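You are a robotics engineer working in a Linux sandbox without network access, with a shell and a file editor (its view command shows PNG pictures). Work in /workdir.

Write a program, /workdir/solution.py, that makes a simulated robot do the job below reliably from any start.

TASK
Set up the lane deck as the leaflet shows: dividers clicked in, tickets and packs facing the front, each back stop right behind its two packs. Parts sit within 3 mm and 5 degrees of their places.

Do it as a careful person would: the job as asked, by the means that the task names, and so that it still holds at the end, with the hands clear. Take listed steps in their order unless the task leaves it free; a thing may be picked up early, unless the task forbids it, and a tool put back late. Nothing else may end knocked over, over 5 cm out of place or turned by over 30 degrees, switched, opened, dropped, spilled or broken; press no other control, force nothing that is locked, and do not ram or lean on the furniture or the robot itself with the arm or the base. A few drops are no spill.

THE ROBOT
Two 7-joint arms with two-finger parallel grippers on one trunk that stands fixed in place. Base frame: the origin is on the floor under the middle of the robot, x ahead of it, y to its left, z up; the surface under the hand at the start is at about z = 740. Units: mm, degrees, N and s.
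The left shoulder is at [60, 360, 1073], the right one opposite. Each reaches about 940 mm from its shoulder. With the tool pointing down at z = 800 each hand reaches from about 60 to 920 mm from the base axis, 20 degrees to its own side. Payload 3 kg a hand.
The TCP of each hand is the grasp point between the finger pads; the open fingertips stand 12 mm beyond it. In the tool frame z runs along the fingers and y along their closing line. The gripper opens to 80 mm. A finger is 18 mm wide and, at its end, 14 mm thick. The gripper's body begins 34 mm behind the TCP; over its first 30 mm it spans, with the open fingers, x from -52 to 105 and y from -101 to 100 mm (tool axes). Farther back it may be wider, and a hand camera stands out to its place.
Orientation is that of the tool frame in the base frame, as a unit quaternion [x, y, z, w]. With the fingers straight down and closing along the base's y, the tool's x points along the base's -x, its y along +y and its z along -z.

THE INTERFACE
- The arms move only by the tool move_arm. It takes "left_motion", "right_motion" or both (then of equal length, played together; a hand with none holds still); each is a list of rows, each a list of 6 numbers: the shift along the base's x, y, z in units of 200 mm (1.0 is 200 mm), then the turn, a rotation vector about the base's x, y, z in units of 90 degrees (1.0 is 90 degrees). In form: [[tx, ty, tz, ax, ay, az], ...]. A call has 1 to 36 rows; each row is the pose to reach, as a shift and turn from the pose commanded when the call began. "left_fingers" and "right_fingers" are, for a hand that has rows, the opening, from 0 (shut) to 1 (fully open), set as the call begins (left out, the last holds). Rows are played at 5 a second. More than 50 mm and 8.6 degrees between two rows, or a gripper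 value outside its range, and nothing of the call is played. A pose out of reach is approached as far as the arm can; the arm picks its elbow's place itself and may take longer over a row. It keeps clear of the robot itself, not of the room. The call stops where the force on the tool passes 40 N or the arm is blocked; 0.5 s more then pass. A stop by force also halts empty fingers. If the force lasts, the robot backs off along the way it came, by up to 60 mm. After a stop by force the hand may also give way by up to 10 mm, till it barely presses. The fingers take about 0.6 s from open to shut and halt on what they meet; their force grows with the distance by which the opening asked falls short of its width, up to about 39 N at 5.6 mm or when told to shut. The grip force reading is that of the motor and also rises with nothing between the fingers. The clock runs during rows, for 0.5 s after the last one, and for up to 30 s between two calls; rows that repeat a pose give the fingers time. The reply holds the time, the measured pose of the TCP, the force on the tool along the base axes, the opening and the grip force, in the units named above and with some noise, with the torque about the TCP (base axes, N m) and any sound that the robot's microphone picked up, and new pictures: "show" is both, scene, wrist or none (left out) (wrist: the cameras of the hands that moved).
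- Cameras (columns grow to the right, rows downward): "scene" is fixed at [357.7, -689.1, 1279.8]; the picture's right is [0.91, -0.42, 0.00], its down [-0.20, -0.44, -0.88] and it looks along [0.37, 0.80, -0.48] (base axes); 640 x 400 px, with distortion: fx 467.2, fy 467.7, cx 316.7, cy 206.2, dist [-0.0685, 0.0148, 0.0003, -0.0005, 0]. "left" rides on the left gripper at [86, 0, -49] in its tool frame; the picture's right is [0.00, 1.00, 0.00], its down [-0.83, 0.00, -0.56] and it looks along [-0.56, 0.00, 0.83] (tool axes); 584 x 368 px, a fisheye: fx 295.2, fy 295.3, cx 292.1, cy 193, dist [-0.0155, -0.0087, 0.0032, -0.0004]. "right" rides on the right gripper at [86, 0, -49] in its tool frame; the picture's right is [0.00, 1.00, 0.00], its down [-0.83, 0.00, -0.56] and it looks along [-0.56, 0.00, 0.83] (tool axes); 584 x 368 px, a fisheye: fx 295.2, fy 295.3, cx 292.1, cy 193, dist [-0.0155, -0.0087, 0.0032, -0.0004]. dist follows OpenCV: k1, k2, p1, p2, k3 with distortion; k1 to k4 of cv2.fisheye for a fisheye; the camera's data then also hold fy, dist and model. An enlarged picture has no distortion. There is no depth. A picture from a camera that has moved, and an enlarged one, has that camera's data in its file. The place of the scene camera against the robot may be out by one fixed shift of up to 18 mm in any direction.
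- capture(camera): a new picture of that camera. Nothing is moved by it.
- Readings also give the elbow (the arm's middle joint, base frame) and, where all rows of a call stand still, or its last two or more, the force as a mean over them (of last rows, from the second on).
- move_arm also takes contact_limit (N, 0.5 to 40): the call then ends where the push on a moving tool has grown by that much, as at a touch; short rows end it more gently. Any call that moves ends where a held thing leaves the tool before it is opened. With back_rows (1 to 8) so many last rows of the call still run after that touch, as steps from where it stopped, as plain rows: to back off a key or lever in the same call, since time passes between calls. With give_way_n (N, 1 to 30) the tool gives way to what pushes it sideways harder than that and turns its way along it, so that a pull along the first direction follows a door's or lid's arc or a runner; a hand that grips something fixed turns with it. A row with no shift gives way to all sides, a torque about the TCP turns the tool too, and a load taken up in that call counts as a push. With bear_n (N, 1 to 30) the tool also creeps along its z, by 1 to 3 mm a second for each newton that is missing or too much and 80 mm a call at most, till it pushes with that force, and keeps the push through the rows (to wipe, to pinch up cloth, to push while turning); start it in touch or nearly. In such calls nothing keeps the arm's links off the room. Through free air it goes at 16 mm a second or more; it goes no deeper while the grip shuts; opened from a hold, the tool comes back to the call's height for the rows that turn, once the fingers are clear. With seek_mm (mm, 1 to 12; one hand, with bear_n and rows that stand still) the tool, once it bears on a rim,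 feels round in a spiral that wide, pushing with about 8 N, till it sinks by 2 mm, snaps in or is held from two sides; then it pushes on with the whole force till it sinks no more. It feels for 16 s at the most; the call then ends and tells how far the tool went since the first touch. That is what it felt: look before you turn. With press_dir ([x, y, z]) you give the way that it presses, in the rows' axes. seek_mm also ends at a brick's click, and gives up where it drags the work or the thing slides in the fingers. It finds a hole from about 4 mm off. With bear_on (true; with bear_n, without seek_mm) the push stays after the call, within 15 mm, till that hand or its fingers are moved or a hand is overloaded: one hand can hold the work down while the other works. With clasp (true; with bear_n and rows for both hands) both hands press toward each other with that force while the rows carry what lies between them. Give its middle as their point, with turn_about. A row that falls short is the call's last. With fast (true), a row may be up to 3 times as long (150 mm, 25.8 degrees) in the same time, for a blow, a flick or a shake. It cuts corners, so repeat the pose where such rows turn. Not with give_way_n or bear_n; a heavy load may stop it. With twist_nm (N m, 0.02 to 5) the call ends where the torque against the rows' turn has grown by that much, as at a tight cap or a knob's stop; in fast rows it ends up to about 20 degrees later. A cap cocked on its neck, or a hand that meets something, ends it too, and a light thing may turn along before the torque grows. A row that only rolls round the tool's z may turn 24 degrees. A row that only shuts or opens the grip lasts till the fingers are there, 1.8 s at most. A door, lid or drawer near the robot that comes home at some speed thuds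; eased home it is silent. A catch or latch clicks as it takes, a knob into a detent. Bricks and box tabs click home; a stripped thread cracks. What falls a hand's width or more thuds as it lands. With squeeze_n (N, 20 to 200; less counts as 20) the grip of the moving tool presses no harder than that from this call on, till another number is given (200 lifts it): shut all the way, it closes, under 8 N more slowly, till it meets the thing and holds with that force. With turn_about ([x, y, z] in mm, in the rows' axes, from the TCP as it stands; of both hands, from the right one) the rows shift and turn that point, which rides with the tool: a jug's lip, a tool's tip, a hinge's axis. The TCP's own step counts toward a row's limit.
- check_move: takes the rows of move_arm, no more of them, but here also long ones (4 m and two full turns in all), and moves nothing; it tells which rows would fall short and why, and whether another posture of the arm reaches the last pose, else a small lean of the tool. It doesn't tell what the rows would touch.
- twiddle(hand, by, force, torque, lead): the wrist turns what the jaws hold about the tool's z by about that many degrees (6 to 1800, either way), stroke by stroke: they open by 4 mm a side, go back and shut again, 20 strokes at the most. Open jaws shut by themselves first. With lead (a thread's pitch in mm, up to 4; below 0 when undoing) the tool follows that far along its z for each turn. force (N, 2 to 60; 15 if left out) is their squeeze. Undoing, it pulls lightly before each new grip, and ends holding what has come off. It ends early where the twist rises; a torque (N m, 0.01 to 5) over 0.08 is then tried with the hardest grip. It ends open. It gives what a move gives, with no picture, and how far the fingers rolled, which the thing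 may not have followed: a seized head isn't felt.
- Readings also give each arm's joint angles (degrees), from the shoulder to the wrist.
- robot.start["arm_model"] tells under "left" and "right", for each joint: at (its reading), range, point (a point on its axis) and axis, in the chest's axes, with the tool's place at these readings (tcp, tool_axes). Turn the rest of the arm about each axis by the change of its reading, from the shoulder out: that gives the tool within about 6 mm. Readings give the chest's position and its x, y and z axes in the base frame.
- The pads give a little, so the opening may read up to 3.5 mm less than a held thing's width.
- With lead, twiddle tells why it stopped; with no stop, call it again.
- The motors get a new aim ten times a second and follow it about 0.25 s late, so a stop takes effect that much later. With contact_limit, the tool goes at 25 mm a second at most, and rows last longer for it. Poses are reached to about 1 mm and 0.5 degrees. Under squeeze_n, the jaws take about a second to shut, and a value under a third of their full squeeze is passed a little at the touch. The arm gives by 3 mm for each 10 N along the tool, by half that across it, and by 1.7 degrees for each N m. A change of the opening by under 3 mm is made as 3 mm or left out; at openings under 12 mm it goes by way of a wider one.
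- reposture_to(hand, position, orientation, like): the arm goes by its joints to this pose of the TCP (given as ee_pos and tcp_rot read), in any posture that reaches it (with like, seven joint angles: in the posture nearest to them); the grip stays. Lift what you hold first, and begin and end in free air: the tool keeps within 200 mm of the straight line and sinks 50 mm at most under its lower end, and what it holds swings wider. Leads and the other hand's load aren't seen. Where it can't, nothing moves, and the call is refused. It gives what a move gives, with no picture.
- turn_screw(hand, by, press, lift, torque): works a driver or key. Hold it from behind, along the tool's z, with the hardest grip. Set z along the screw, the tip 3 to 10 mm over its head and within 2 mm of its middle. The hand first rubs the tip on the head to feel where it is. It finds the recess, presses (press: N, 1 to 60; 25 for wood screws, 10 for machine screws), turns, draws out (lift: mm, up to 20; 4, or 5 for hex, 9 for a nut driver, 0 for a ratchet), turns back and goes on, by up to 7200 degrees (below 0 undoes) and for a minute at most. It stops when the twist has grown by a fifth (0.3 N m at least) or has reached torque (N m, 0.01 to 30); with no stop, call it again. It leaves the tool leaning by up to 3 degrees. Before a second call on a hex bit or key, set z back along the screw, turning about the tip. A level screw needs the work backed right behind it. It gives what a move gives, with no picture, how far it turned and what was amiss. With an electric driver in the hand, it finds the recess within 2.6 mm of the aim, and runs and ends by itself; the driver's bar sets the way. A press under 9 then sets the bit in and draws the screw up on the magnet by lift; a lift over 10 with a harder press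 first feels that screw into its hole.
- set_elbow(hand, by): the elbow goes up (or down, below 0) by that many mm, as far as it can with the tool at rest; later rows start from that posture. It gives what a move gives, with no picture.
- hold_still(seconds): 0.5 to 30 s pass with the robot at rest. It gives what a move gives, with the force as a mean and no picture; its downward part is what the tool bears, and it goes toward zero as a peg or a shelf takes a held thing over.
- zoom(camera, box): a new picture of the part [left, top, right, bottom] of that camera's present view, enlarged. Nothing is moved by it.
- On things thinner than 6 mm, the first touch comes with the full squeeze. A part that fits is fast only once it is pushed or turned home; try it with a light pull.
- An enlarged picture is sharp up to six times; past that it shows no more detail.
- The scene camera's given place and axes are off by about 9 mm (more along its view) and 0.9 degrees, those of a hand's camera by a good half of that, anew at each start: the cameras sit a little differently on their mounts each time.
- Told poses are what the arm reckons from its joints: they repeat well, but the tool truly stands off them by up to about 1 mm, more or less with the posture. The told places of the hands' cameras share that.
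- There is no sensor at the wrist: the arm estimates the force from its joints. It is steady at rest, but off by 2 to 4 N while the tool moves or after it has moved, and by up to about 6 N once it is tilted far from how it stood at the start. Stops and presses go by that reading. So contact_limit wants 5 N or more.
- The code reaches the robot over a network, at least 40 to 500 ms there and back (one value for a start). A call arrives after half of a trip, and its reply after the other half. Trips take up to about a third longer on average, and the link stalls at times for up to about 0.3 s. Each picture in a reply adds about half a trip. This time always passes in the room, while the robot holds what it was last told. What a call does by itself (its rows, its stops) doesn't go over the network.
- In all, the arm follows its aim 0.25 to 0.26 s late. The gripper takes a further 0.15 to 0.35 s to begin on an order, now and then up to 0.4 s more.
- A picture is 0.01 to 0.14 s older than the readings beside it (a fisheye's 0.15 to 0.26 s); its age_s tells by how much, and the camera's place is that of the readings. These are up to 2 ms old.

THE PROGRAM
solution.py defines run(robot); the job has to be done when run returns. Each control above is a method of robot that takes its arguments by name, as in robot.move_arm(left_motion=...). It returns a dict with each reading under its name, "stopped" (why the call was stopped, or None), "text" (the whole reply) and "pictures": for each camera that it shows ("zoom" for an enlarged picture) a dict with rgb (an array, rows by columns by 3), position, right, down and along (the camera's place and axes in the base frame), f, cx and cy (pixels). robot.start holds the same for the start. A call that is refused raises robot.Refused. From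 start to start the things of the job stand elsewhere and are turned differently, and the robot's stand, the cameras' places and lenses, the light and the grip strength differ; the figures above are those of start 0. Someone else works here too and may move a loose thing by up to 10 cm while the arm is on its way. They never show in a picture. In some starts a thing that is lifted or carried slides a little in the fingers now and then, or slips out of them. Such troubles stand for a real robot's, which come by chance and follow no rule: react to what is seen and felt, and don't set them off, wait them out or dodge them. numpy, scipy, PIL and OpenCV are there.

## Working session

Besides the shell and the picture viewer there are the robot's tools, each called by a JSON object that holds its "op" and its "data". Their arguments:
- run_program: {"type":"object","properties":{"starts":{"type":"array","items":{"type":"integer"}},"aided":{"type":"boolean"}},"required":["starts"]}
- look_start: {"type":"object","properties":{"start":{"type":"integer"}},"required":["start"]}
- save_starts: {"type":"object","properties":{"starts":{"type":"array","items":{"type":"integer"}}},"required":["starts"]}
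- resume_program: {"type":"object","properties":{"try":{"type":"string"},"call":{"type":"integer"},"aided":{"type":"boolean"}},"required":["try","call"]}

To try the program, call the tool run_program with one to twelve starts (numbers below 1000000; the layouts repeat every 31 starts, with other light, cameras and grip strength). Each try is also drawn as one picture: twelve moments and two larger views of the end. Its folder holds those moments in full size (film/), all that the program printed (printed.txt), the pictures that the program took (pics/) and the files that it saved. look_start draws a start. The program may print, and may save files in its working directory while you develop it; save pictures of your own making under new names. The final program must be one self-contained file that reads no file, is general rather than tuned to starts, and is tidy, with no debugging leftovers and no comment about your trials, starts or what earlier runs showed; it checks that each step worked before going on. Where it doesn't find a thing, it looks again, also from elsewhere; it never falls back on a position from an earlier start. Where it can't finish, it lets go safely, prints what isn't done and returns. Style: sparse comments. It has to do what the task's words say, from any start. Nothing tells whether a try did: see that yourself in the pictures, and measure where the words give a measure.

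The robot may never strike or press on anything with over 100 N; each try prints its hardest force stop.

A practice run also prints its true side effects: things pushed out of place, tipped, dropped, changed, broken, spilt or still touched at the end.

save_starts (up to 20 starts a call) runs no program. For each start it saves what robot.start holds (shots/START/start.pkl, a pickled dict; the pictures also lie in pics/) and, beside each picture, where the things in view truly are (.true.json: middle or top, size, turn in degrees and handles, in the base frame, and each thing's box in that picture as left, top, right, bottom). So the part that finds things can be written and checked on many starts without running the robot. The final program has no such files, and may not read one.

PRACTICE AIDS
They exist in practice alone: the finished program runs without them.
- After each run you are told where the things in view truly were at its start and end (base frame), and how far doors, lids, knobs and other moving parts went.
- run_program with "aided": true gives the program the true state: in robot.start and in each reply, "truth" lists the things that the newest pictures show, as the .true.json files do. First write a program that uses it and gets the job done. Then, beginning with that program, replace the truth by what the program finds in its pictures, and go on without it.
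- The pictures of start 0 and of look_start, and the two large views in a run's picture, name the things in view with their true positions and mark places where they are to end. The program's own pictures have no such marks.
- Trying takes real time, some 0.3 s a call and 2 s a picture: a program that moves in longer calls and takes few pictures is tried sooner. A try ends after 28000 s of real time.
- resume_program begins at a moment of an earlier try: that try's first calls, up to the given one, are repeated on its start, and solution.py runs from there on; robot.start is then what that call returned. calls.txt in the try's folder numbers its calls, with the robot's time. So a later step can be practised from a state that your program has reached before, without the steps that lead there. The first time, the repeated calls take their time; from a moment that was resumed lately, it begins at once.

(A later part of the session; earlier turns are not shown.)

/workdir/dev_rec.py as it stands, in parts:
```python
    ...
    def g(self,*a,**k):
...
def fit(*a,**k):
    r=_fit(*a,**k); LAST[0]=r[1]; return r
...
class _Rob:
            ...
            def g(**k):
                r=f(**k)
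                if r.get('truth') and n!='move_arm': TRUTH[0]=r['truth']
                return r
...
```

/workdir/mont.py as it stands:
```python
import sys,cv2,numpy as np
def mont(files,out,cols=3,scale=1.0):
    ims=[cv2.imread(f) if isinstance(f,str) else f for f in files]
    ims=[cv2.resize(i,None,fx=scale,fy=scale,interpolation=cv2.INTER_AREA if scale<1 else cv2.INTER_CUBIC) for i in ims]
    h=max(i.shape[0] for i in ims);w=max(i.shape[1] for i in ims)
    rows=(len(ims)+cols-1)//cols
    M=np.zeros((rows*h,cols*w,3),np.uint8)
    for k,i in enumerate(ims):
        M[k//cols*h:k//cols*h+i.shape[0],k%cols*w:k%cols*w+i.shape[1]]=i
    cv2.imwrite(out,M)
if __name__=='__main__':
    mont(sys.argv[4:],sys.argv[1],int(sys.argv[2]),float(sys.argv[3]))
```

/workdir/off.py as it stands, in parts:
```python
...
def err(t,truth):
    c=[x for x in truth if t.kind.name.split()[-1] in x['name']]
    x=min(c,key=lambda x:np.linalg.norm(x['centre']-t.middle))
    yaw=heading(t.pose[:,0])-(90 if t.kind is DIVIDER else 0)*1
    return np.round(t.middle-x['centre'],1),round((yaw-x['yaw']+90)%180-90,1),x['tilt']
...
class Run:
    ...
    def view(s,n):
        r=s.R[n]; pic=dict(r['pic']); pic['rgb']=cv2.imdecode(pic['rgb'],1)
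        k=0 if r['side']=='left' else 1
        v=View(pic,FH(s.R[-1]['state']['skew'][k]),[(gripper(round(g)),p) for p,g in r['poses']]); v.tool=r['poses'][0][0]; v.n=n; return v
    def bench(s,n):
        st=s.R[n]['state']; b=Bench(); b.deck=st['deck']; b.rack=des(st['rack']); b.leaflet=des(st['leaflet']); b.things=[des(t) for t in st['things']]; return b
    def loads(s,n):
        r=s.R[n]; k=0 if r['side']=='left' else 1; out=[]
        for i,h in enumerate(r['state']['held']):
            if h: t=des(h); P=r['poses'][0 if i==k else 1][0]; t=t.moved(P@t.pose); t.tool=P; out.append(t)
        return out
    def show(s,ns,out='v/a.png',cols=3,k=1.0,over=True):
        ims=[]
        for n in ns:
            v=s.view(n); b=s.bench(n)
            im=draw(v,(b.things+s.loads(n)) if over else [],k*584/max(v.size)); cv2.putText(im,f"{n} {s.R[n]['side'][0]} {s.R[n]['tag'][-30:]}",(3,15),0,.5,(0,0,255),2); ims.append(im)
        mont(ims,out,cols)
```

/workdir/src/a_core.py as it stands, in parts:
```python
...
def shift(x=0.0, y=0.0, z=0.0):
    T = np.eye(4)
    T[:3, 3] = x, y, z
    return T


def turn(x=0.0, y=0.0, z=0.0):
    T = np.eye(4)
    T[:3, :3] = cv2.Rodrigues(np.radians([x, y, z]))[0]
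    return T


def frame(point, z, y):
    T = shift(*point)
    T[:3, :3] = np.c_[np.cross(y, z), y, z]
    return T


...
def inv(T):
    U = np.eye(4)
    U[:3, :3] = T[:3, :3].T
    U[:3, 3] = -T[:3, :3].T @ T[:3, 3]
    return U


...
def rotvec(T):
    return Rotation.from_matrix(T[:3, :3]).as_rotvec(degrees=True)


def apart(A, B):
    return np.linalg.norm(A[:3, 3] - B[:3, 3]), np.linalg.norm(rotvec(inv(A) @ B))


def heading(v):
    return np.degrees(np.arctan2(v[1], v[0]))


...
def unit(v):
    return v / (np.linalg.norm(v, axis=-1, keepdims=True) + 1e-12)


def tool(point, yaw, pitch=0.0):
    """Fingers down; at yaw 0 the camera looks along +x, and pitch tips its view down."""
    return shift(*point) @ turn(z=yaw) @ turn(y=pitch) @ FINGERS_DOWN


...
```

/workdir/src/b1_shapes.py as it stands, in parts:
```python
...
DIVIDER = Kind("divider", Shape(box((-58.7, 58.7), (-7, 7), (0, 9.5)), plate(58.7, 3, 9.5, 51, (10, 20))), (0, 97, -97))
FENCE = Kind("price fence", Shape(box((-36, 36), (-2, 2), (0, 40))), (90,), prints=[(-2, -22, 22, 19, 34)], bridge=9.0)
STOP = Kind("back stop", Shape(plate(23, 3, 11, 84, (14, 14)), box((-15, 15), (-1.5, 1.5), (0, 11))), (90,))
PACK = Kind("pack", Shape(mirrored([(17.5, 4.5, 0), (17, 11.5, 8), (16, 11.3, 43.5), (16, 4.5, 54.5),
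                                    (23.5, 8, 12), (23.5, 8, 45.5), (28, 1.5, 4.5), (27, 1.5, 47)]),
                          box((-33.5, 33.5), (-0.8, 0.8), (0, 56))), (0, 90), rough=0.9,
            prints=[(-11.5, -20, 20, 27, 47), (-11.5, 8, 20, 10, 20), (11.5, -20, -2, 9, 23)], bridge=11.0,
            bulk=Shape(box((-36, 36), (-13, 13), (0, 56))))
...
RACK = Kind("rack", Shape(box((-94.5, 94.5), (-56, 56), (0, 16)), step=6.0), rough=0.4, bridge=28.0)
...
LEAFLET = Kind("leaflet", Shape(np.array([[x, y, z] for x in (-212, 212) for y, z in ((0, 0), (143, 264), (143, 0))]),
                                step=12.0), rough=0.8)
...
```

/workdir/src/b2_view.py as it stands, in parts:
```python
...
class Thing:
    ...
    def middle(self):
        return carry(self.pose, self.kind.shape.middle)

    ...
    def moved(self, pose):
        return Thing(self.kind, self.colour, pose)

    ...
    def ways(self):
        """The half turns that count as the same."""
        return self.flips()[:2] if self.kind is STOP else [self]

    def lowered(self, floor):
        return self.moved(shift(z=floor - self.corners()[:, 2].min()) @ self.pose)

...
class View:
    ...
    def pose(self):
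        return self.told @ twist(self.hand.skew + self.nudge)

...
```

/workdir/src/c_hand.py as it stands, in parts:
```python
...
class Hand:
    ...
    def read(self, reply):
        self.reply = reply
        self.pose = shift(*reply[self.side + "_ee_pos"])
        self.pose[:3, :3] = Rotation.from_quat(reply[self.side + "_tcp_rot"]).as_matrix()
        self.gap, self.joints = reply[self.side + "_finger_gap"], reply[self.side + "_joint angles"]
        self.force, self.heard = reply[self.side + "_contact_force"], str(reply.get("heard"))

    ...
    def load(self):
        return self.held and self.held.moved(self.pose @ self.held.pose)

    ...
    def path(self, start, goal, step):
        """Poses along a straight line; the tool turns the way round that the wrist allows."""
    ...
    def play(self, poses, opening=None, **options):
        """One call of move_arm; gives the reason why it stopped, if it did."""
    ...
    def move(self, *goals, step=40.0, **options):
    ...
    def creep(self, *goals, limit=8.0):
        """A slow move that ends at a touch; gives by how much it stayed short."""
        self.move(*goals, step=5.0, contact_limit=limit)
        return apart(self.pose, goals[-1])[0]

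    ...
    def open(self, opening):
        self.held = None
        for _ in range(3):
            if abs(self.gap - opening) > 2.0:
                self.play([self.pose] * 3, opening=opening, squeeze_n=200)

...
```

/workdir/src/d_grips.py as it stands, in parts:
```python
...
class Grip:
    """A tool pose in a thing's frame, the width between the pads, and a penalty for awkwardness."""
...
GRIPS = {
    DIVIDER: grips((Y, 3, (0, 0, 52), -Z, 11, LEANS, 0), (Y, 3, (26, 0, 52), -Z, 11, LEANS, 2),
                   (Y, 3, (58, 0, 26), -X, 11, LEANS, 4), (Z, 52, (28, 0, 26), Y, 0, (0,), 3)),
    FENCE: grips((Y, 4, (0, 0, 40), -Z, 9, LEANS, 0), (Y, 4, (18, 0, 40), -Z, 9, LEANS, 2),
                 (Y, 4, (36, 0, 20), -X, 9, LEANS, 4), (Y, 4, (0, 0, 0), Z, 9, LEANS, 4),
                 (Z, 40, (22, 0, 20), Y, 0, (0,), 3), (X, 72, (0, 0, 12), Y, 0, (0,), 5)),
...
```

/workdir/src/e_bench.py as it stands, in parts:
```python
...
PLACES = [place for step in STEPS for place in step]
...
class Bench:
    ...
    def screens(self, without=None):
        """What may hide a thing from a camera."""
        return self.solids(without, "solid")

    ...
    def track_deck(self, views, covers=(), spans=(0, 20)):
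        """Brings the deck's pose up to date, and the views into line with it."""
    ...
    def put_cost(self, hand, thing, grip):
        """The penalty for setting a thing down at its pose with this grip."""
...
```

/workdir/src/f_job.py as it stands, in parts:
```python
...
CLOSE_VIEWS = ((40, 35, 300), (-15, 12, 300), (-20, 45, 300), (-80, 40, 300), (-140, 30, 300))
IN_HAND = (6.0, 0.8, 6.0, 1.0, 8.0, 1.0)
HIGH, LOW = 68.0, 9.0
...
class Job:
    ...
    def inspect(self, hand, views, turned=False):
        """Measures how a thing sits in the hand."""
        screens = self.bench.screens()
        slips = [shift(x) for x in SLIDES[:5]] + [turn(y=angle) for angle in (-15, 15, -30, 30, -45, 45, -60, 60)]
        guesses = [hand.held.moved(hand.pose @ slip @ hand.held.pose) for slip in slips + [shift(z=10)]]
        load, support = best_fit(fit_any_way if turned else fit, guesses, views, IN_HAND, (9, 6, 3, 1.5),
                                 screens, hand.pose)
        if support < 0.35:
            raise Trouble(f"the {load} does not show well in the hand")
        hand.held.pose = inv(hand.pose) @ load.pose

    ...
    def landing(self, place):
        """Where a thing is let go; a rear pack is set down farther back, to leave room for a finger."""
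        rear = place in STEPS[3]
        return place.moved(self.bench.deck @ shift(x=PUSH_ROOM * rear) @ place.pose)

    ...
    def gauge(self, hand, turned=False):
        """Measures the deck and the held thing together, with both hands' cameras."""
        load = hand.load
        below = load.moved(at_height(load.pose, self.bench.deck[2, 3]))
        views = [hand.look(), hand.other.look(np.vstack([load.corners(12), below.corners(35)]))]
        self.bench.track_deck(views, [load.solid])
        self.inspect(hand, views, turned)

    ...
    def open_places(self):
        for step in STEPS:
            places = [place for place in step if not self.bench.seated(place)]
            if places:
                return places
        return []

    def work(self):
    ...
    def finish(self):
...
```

View /workdir/v/a.png

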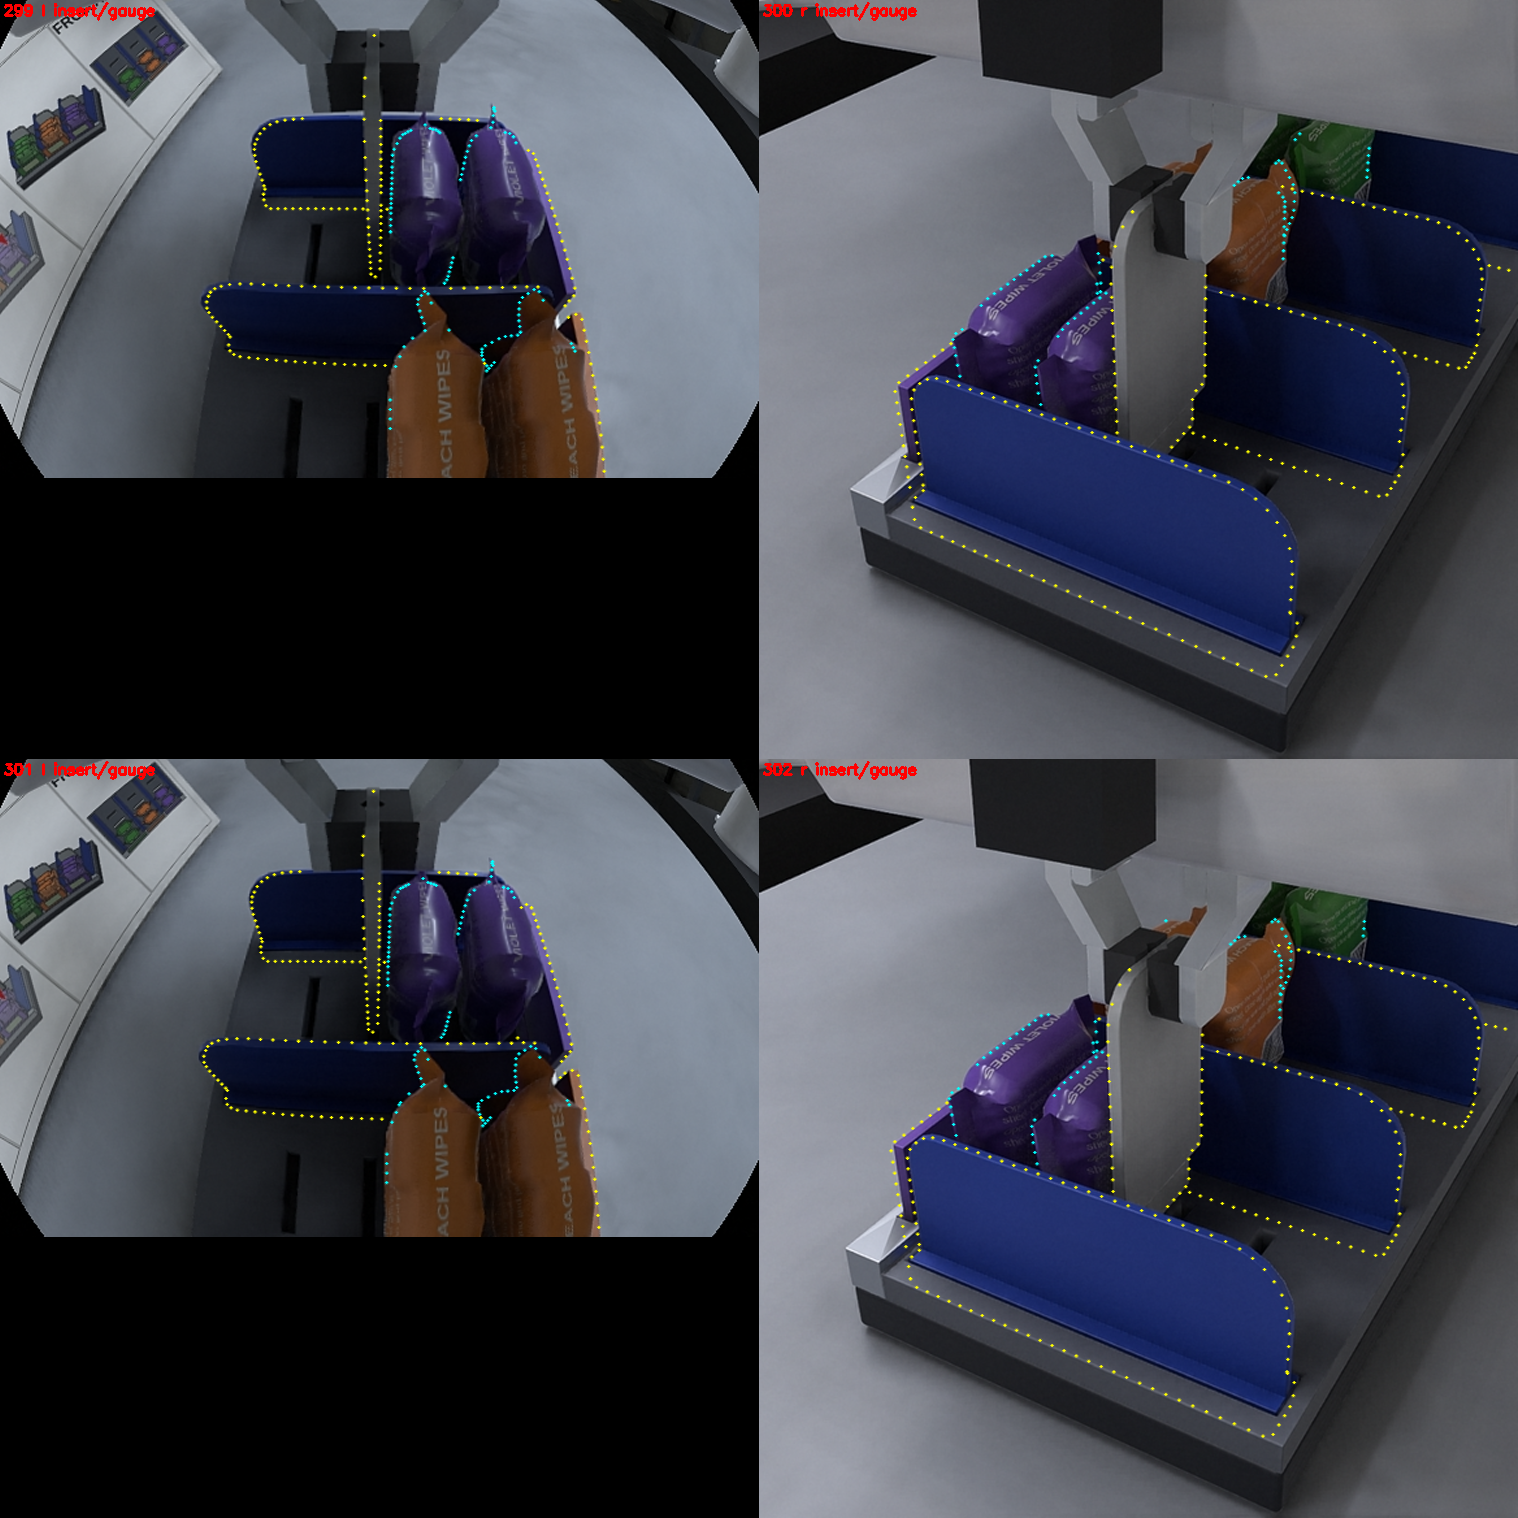

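```bash
cd /workdir && cat > mkres.py <<'EOF'
# mkres.py RUN LOOK [body.py]: solution that takes over just after that look of an earlier try
import sys,pickle,glob,base64,os,numpy as np
name,n=sys.argv[1],int(sys.argv[2])
d=glob.glob(f'/workdir/runs/{name}*')[0]
R=pickle.load(open(d+'/rec.pkl','rb'))
calls=[l.split() for l in open(d+'/calls.txt')]
looks=[int(c[0]) for c in calls if c[-1] in('capture','zoom')]
assert len(looks)==len(R),(len(looks),len(R))
am=pickle.load(open('/workdir/shots/0/start.pkl','rb'))
blob=base64.b64encode(pickle.dumps((R[n]['state'],am['arm_model'],am['left_joint angles'],am['right_joint angles']))).decode()
body=open(sys.argv[3]).read() if len(sys.argv)>3 else "def body(job):\n    job.begin=lambda:None; s=job.survey; job.survey=lambda leaning=False:leaning and s(True)\n    job.work(); job.finish(); print('seated',sum(map(job.bench.seated,PLACES)))\n"
open('/workdir/exp.py','w').write(f'''
import base64
KINDS={{k.name:k for k in (DIVIDER,FENCE,STOP,PACK,RACK,LEAFLET)}}
def des(x):
    if not x: return None
    t=Thing(KINDS[x[0]],x[1],x[2].copy()); t.place=None if x[3] is None else PLACES[x[3]]; t.clicked=x[4]; return t
class _Res:
    def __init__(s,r,start): s._r=r; s.start=start
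    def __getattr__(s,n): return getattr(s._r,n)
def dev(robot):
    st,am,jl,jr=_pk.loads(base64.b64decode("{blob}"))
    pics={{k:robot.capture(camera=k)['pictures'][k] for k in('left','right')}}
    r=robot.hold_still(seconds=0.5)
    start=dict(r); start.update(pictures=pics,arm_model=am); start['left_joint angles']=jl; start['right_joint angles']=jr
    job=Job(_Res(robot,start)); b=job.bench
    b.deck=st['deck']; b.rack=des(st['rack']); b.leaflet=des(st['leaflet']); b.things=[des(t) for t in st['things']]; job.drawn=st['drawn']
    for h,x,k in zip(job.hands,st['held'],st['skew']):
        h.read(r); h.held=des(x); h.skew=k
        if h.held: h.width=min({{g.width for g in GRIPS[h.held.kind]}},key=lambda w:abs(w-h.gap))
    body(job)
'''+body)
os.system('cd /workdir && ./mk.sh exp.py')
print('try',os.path.basename(d),'call',looks[n],R[n]['tag'])
EOF
cat mk.sh; cat > t23.py <<'EOF'
from off import *
R=Run('022_start37')
b=R.bench(143); print(b.deck[:3,3],heading(b.deck[:,0]))
print([(t['name'][:12],t['centre'],t['yaw']) for t in R.R[144]['truth']])
for n in range(143,200,2):
    b=R.bench(n); L=R.loads(n)[0]; V=[R.view(n),R.view(n+1)]
    b.track_deck(V,[L.solid])
    h=inv(L.tool)@L.pose
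    # clamp
    y=np.sign(h[1,1])*Y; z=unit(h[:3,2]*[1,0,1]); hc=frame(h[:3,3]*[1,0,1],z,y)
    out=[]
    for fr in (IN_HAND,(6,.3,6,.4,8,.3)):
        t,s=fit(L.moved(L.tool@hc),V,fr,(9,6,3,1.5),b.screens(),L.tool)
        e=err(t,R.R[n]['truth']+R.R[n+1]['truth']); g=inv(L.tool)@t.pose
        out+=[e[0],e[1],round(s,2),g[:3,3].round(1),rotvec(inv(hc)@g).round(1),'|']
    print(n,b.deck[:2,3].round(1),*out)
EOF
python t23.py
```

```text
#!/bin/bash
cd /workdir; cat src/*.py dev_rec.py ${1:-exp.py} > solution.py; python3 -m py_compile solution.py
[623.01  10.13 766.83] -0.05421856139776655
[('aloe price f', [556.0, 91.0, 778.0], -90.0), ('back stop', [753.0, 203.0, 788.0], -81.0), ('aloe mini wi', [578.0, 90.0, 796.0], -90.0), ('aloe mini wi', [606.0, 90.0, 796.0], -90.0), ('peach price ', [555.0, 10.0, 778.0], -90.0), ('back stop', [792.0, 209.0, 788.0], -81.0), ('peach mini w', [576.0, 11.0, 796.0], -89.0), ('peach mini w', [606.0, 11.0, 796.0], -90.0), ('violet price', [555.0, -70.0, 778.0], -90.0), ('back stop', [624.0, -70.0, 877.0], -90.0), ('violet mini ', [578.0, -72.0, 796.0], -90.0), ('violet mini ', [606.0, -71.0, 796.0], -90.0), ('lane divider', [624.0, -30.0, 784.0], -90.0), ('lane divider', [624.0, 130.0, 784.0], -90.0), ('lane divider', [624.0, 50.0, 784.0], -90.0), ('lane divider', [623.0, -110.0, 784.0], -90.0)]
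143 [622.   10.6] [-0.2  1.7 -1.7] 0.1 0.8 [ 1.7  0.4 83.1] [ 0.3  0.1 -0.3] | [-0.1  1.5 -1.5] 0.2 0.8 [ 1.6  0.5 82.9] [ 0.3  0.1 -0.2] |
145 [622.6  10.1] [-1.1  0.4 -0.6] -1.2 0.77 [ 0.2 -0.4 82.6] [-0.2  0.  -1.6] | [-0.8  0.2  0. ] 0.2 0.83 [ 0.   0.2 82. ] [ 0.2 -0.  -0.2] |
147 [622.4  10.3] [-0.6  2.  -1.4] -1.8 0.76 [ 1.5 -0.4 83.2] [-0.3 -0.  -1.5] | [-0.2  1.5 -0.5] -0.5 0.83 [ 0.8  0.4 82.3] [ 0.3 -0.2 -0.2] |
149 [622.6  10.2] [-1.1  2.2 -1.9] -2.0 0.77 [ 1.5 -0.9 83.4] [-0.6  0.  -1.7] | [-0.5  1.3 -0.6] -0.5 0.79 [ 0.2  0.3 82.1] [ 0.2 -0.5 -0.2] |
151 [622.5  10.5] [-0.5  1.1 -1.4] -1.7 0.78 [ 0.7 -1.  83.1] [-0.8  0.5 -1.6] | [ 0.   0.5 -0.4] -0.3 0.82 [-0.   0.1 82.1] [-0.   0.3 -0.2] |
153 [622.3  10.5] [-0.6  2.2 -2. ] -2.0 0.78 [ 1.6 -1.2 83.6] [-0.6  0.  -1.6] | [ 0.1  1.2 -0.6] -0.6 0.82 [ 0.3  0.  82.2] [ 0.1 -0.3 -0.2] |
155 [622.4  10.5] [-0.5  1.5 -1.6] -2.1 0.76 [ 1.2 -1.  83.2] [-0.6 -0.3 -1.7] | [ 0.2  0.8 -0.4] -0.6 0.85 [ 0.2  0.2 82. ] [ 0.1 -0.7 -0.2] |
157 [622.5  10.6] [-0.7  2.  -1.6] -1.6 0.79 [ 1.9 -1.1 83.3] [-0.8  0.1 -1.5] | [-0.1  1.  -0.4] -0.3 0.85 [ 0.5  0.1 82.1] [ 0.  -0.5 -0.2] |
159 [622.5  10.3] [-0.5  1.5 -1.2] -1.3 0.76 [ 1.1 -1.1 83.3] [-0.6 -0.5 -1.7] | [0.2 0.8 0.1] 0.3 0.84 [ 0.3  0.1 82.1] [ 0.1 -0.6 -0.2] |
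161 [622.3  10.3] [-1.   2.1 -2.4] -1.1 0.83 [ 3.1 -1.  83.8] [-0.8  1.5 -1.1] | [-0.4  1.  -0.9] -0.1 0.79 [ 0.8  0.3 82.3] [ 0.2  0.1 -0.1] |
163 [622.3  10.6] [-0.7  1.  -1.5] -1.6 0.72 [ 0.8 -0.7 83.3] [-0.2 -0.8 -1.7] | [-0.5  1.2 -0.7] -0.5 0.78 [ 1.1 -0.5 82.5] [-0.3 -0.7 -0.7] |
165 [622.4  10.6] [-0.5  1.4 -1.1] -1.6 0.86 [ 1.3 -0.6 82.8] [-0.3 -0.4 -1.3] | [-0.1  0.5 -0.3] -0.6 0.86 [ 0.5  0.2 82. ] [ 0.2 -0.2 -0.2] |
167 [622.4  10.3] [-0.5  1.7 -2. ] -1.8 0.75 [ 2.1 -0.7 83.3] [-0.6  0.5 -1.5] | [ 0.1  0.8 -0.6] -0.5 0.76 [ 0.6  0.4 81.9] [ 0.2 -0.3 -0.2] |
169 [622.5  10.7] [-0.7  2.1 -1.7] -1.9 0.78 [ 1.9 -0.8 83.2] [-0.5 -0.2 -1.6] | [-0.1  1.2 -0.5] -0.6 0.84 [ 0.7  0.3 82.1] [ 0.2 -0.6 -0.2] |
171 [622.3  10.2] [-0.7  1.7 -2.1] -1.8 0.76 [ 1.9 -1.1 83.2] [-0.7 -0.  -1.6] | [-0.1  0.7 -0.8] -0.4 0.8 [ 0.6  0.1 81.9] [ 0.1 -0.4 -0.2] |
173 [622.3  10.3] [-1.   1.6 -2.1] -1.5 0.76 [ 1.5 -1.3 83.2] [-0.7 -0.4 -1.8] | [-0.3  0.7 -0.7] 0.1 0.81 [ 0.4 -0.1 81.8] [ 0.  -0.6 -0.2] |
175 [622.3  10.3] [-1.4  1.7 -1.6] -1.3 0.78 [ 2.2 -1.2 83.3] [-0.8  0.5 -1.6] | [-0.7  0.6 -0.3] 0.0 0.82 [ 0.7 -0.  82. ] [ 0.  -0.1 -0.2] |
177 [622.4  10.3] [-1.1  1.6 -2.2] -1.7 0.81 [ 2.1 -1.  83.1] [-0.6 -0.8 -1.5] | [-0.5  0.4 -1.1] -0.4 0.79 [ 0.8  0.1 82. ] [ 0.2 -0.9 -0.2] |
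179 [622.5  10.4] [-0.4  1.1 -1.1] 0.0 0.81 [ 0.8  0.3 82. ] [ 0.2  0.2 -0.2] | [-0.3  1.  -1. ] 0.1 0.81 [ 0.8  0.4 82. ] [ 0.2  0.2 -0.2] |
181 [622.4  10.5] [-0.5  1.2 -1.8] -1.3 0.75 [ 1.5 -0.5 82.9] [-0.3 -1.4 -1.4] | [-0.1  0.7 -1. ] -0.1 0.82 [ 0.7  0.3 82.1] [ 0.2 -1.7 -0.2] |
183 [622.1  10.5] [-1.5  1.7 -2.1] -1.8 0.74 [ 2.6 -0.5 83.2] [-0.2  0.1 -1.4] | [-0.9  0.7 -0.9] -0.5 0.81 [ 1.3  0.4 82. ] [ 0.3 -0.3 -0.1] |
185 [622.3  10.6] [-1.   1.3 -1.6] -1.3 0.81 [ 1.6 -0.7 82.6] [-0.3 -0.  -1.6] | [-0.6  0.8 -0.9] 0.1 0.85 [ 1.2  0.2 81.8] [ 0.2  0.1 -0.2] |
187 [622.1  10.2] [-1.3  1.7 -2.4] -1.7 0.81 [ 2.5 -0.7 83.2] [-0.3  0.2 -1.5] | [-0.8  0.8 -1.2] -0.4 0.84 [ 1.4  0.2 82.1] [ 0.2 -0.  -0.2] |
189 [622.6  10.1] [-0.7  2.4 -2.2] -1.7 0.8 [ 2.8 -1.2 83.1] [-0.9  0.1 -1.5] | [-0.1  1.1 -0.9] -0.4 0.79 [ 1.1  0.1 81.8] [ 0.1 -0.5 -0.2] |
191 [622.4  10.6] [-1.3  1.4 -2.1] -1.5 0.76 [ 2.1 -1.2 83. ] [-0.7 -0.4 -1.8] | [-0.6  0.8 -0.6] 0.1 0.81 [ 0.9  0.  81.6] [ 0.1 -1.1 -0.2] |
193 [622.4  10.4] [-0.6  1.5 -1.9] -1.7 0.77 [ 2.5 -1.1 82.9] [-0.7 -0.3 -1.5] | [ 0.   0.6 -0.6] -0.4 0.8 [ 1.1  0.1 81.6] [ 0.1 -0.8 -0.1] |
195 [622.5  10.5] [-0.6  1.4 -1.5] -1.7 0.78 [ 2.8 -1.2 83.1] [-0.8  0.1 -1.5] | [ 0.   0.4 -0.1] -0.4 0.82 [ 1.1  0.1 81.7] [ 0.  -0.6 -0.2] |
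197 [622.4  10.1] [-1.5  2.  -2. ] -1.0 0.8 [ 3.  -1.2 83. ] [-0.7 -0.  -1.5] | [-0.7  0.6 -0.5] 0.3 0.82 [ 1.1  0.1 81.5] [ 0.1 -0.6 -0.2] |
199 [622.3  10.4] [-0.7  0.6 -1. ] 0.4 0.8 [ 1.7  0.5 81.8] [ 0.3 -0.6 -0.1] | [-0.7  0.6 -1. ] 0.4 0.8 [ 1.7  0.4 81.8] [ 0.3 -0.5 -0.1] |
```

```bash
cd /workdir && python - <<'EOF'
def sub(f,a,b):
    s=open(f).read(); assert s.count(a)==1,(f,a,s.count(a)); open(f,'w').write(s.replace(a,b))
f='src/f_job.py'
sub(f,'IN_HAND = (6.0, 0.8, 6.0, 1.0, 8.0, 1.0)','IN_HAND = (6.0, 0.5, 6.0, 0.5, 8.0, 0.3)')
sub(f,'''        guesses = [hand.held.moved(hand.pose @ slip @ hand.held.pose) for slip in slips + [shift(z=10)]]
''','''        guesses = [hand.held.moved(hand.pose @ slip @ hand.held.clamped().pose) for slip in slips + [shift(z=10)]]
''')
sub('src/b2_view.py','''    def lowered(self''','''    def clamped(self):
        """Of a thing given in the tool frame: the same, squarely between the pads."""
        side = self.pose[:3, np.abs(self.pose[1, :3]).argmax()]
        thing = self.moved(turn(*np.degrees(np.cross(side, np.sign(side[1]) * Y))) @ self.pose)
        return self.moved(shift(y=-thing.middle[1]) @ thing.pose)

    def lowered(self''')
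EOF
cat > b1.py <<'EOF'
def body(job):
    hand=job.hands[0]; bench=job.bench; place=job.open_places()[0]; robot=job.robot
    def aim(height):
        grip = Grip(inv(hand.held.pose), hand.width)
        way = min(job.landing(place).ways(), key=lambda way: bench.put_cost(hand, way, grip))
        return shift(z=bench.deck[2, 3] + height - way.pose[2, 3]) @ way.pose @ grip.pose
    def height(): return hand.load.pose[2, 3] - bench.deck[2, 3]
    job.gauge(hand); hand.move(aim(HIGH)); hand.creep(aim(HIGH-10),aim(LOW))
    for dx,dy in ((0,0),(1.5,0),(-1.5,0),(0,1.5),(0,-1.5),(1.5,1.5),(-2,-1)):
        job.gauge(hand); hand.move(aim(LOW),step=5.0)
        a=shift(dx,dy)
        hand.creep(a@aim(LOW-3),a@aim(-11))
        print('offset',dx,dy,'height',round(height(),1),(hand.pose-aim(0))[:2,3])
        if height()>-5:
            t=hand.reply['time_s']
            r=hand.play([hand.pose]*2,bear_n=8,seek_mm=3)
            print(' seek',r,round(hand.reply['time_s']-t,1),'height',round(height(),1),(hand.pose-aim(0))[:2,3],apart(hand.pose,aim(height())),hand.force,[l for l in hand.reply['text'].split('\n') if not l.startswith(('left_','right_','chest','time'))])
        job.gauge(hand)
        hand.move(shift(z=LOW - height()) @ hand.pose, step=5.0)
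EOF
python mkres.py 022_start37 143 b1.py
```

```text
try 022_start37 call 472 insert/gauge
```

{"op": "resume_program", "data": {"try": "022_start37", "call": 472, "aided": true}}

```text
start 37: the program ran to its end; ended at 912 s after 6 calls; force stops 0; side effects: none; picture: runs/023_start37/film.png
truly, at the start (base frame, mm): aloe price fence middle [854.0, 307.0, 766.0], turned -78.0 degrees; back stop middle [838.0, 192.0, 788.0], turned -78.0 degrees; aloe mini wipes pack middle [488.0, -115.0, 768.0], turned -112.0 degrees; aloe mini wipes pack middle [712.0, -325.0, 768.0], turned -95.0 degrees; peach price fence middle [894.0, 316.0, 766.0], turned -78.0 degrees; back stop middle [877.0, 200.0, 788.0], turned -78.0 degrees; peach mini wipes pack middle [688.0, -223.0, 768.0], turned -96.0 degrees; peach mini wipes pack middle [492.0, -216.0, 768.0], turned 66.0 degrees; violet price fence middle [815.0, 299.0, 766.0], turned -78.0 degrees; back stop middle [916.0, 208.0, 788.0], turned -78.0 degrees; violet mini wipes pack middle [597.0, -205.0, 768.0], turned -112.0 degrees; violet mini wipes pack middle [615.0, -340.0, 768.0], turned -57.0 degrees; lane divider middle [661.0, 195.0, 766.0], turned -108.0 degrees; lane divider middle [600.0, 255.0, 766.0], turned -94.0 degrees; lane divider middle [547.0, 309.0, 766.0], turned -91.0 degrees; lane divider middle [600.0, 389.0, 766.0], turned -100.0 degrees
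truly, at the end (base frame, mm): aloe price fence middle [556.0, 91.0, 778.0], turned -90.0 degrees; aloe mini wipes pack middle [576.0, 90.0, 796.0], turned -94.0 degrees; aloe mini wipes pack middle [604.0, 91.0, 796.0], turned -90.0 degrees; peach price fence middle [555.0, 10.0, 778.0], turned -90.0 degrees; peach mini wipes pack middle [576.0, 11.0, 796.0], turned -89.0 degrees; peach mini wipes pack middle [654.0, 94.0, 781.0], turned -175.0 degrees; violet price fence middle [555.0, -70.0, 778.0], turned -90.0 degrees; back stop middle [833.0, 217.0, 788.0], turned -80.0 degrees; violet mini wipes pack middle [578.0, -72.0, 796.0], turned -90.0 degrees; violet mini wipes pack middle [606.0, -71.0, 796.0], turned -90.0 degrees; lane divider middle [624.0, -30.0, 784.0], turned -90.0 degrees; lane divider middle [624.0, 130.0, 784.0], turned -90.0 degrees; lane divider middle [624.0, 50.0, 784.0], turned -90.0 degrees; lane divider middle [623.0, -110.0, 784.0], turned -90.0 degrees; lane deck middle [619.0, 10.0, 756.0], turned -90.0 degrees; lane deck leaflet middle [900.0, -91.0, 873.0], turned -99.0 degrees
    deck [ 0.2 -0.5  0.3] 0.66 [0.2, 0.2]
    inspect views[0, 1] [15.8 -1.3  3.8 -0.7 -4.5 -0.3] 0.37 ERR [-163.3 -193.4   73.5] y-9.9 tilt0
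Traceback (most recent call last):
  File "solution.py", line 1892, in run
    try: (globals().get('dev') or _run)(robot)
         ~~~~~~~~~~~~~~~~~~~~~~~~~~~~~~^^^^^^^
  File "solution.py", line 1915, in dev
    body(job)
    ~~~~^^^^^
  File "solution.py", line 1923, in body
    job.gauge(hand); hand.move(aim(HIGH)); hand.creep(aim(HIGH-10),aim(LOW))
                     ~~~~~~~~~^^^^^^^^^^^
  File "solution.py", line 891, in move
    stopped = self.play(poses[:n], **options)
  File "solution.py", line 1868, in _rplay
    try: return _play(self,poses,opening,**o)
                ~~~~~^^^^^^^^^^^^^^^^^^^^^^^^
  File "solution.py", line 880, in play
    raise Trouble(f"the {lost} slipped out of the {self.side} hand", lost.middle)
<run_path>.Trouble: the back stop slipped out of the left hand

real 7 sim 911.7 looks 2
```

```bash
cd /workdir && cat runs/023*/printed.txt | cut -c1-420
```

```text
    deck [ 0.2 -0.5  0.3] 0.66 [0.2, 0.2]
    inspect views[0, 1] [15.8 -1.3  3.8 -0.7 -4.5 -0.3] 0.37 ERR [-163.3 -193.4   73.5] y-9.9 tilt0
Traceback (most recent call last):
  File "solution.py", line 1892, in run
    try: (globals().get('dev') or _run)(robot)
         ~~~~~~~~~~~~~~~~~~~~~~~~~~~~~~^^^^^^^
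  File "solution.py", line 1915, in dev
    body(job)
    ~~~~^^^^^
  File "solution.py", line 1923, in body
    job.gauge(hand); hand.move(aim(HIGH)); hand.creep(aim(HIGH-10),aim(LOW))
                     ~~~~~~~~~^^^^^^^^^^^
  File "solution.py", line 891, in move
    stopped = self.play(poses[:n], **options)
  File "solution.py", line 1868, in _rplay
    try: return _play(self,poses,opening,**o)
                ~~~~~^^^^^^^^^^^^^^^^^^^^^^^^
  File "solution.py", line 880, in play
    raise Trouble(f"the {lost} slipped out of the {self.side} hand", lost.middle)
<run_path>.Trouble: the back stop slipped out of the left hand

real 7 sim 911.7 looks 2
```

```bash
cd /workdir && sed -n '/^pick <back stop/,$p' runs/022_start68/printed.txt | head -12 | cut -c1-200; python - <<'EOF'
from off import *
R=Run('022_start68')
print([ (t['name'],t['centre'],t['yaw'],t['tilt']) for t in R.R[283]['truth'] if 'stop' in t['name']])
R.show([283,287,284,285],cols=2,k=1.3)
EOF
```

```text
pick <back stop [836.6 217.1 788. ] h-79 u1.00> <back stop [  0. -80.  32.] h-90 u1.00> t=1133
      confirm back stop views[259] False [0. 0. 0. 0. 0. 0.] 0.43 ERR [ 4.6  0.1 -0. ] y-0.9 tilt3
the back stop is not where it was
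search [836.6 217.1 788. ] t=1138
  take_stock views[260, 261, 262] [646.6  27.1] [1026.6  407.1] t=1158
      confirm back stop views[260, 261, 262] False [0. 0. 0. 0. 0. 0.] 0.34 ERR [-131.7 -268.6   12. ] y-11.9 tilt0
      confirm back stop views[260, 261, 262] False [0. 0. 0. 0. 0. 0.] 0.43 ERR [-131.8 -188.6   12. ] y-11.9 tilt0
      confirm back stop views[260, 261, 262] False [0. 0. 0. 0. 0. 0.] 0.39 ERR [-131.9 -108.6   12. ] y-11.9 tilt0
    <back stop [754.1 199.5 788. ] h-78 u1.00>
    <back stop [794.  208.7 788. ] h-81 u1.00>
    <back stop [829.  216.4 788. ] h-78 u1.00>
    rack <rack [779.7 271.7 748. ] h-78 u1.00> missing [] seated 13
[('back stop', [755.0, 199.0, 788.0], -78.0, 0), ('back stop', [794.0, 208.0, 788.0], -78.0, 0), ('back stop', [832.0, 217.0, 788.0], -78.0, 3)]
```

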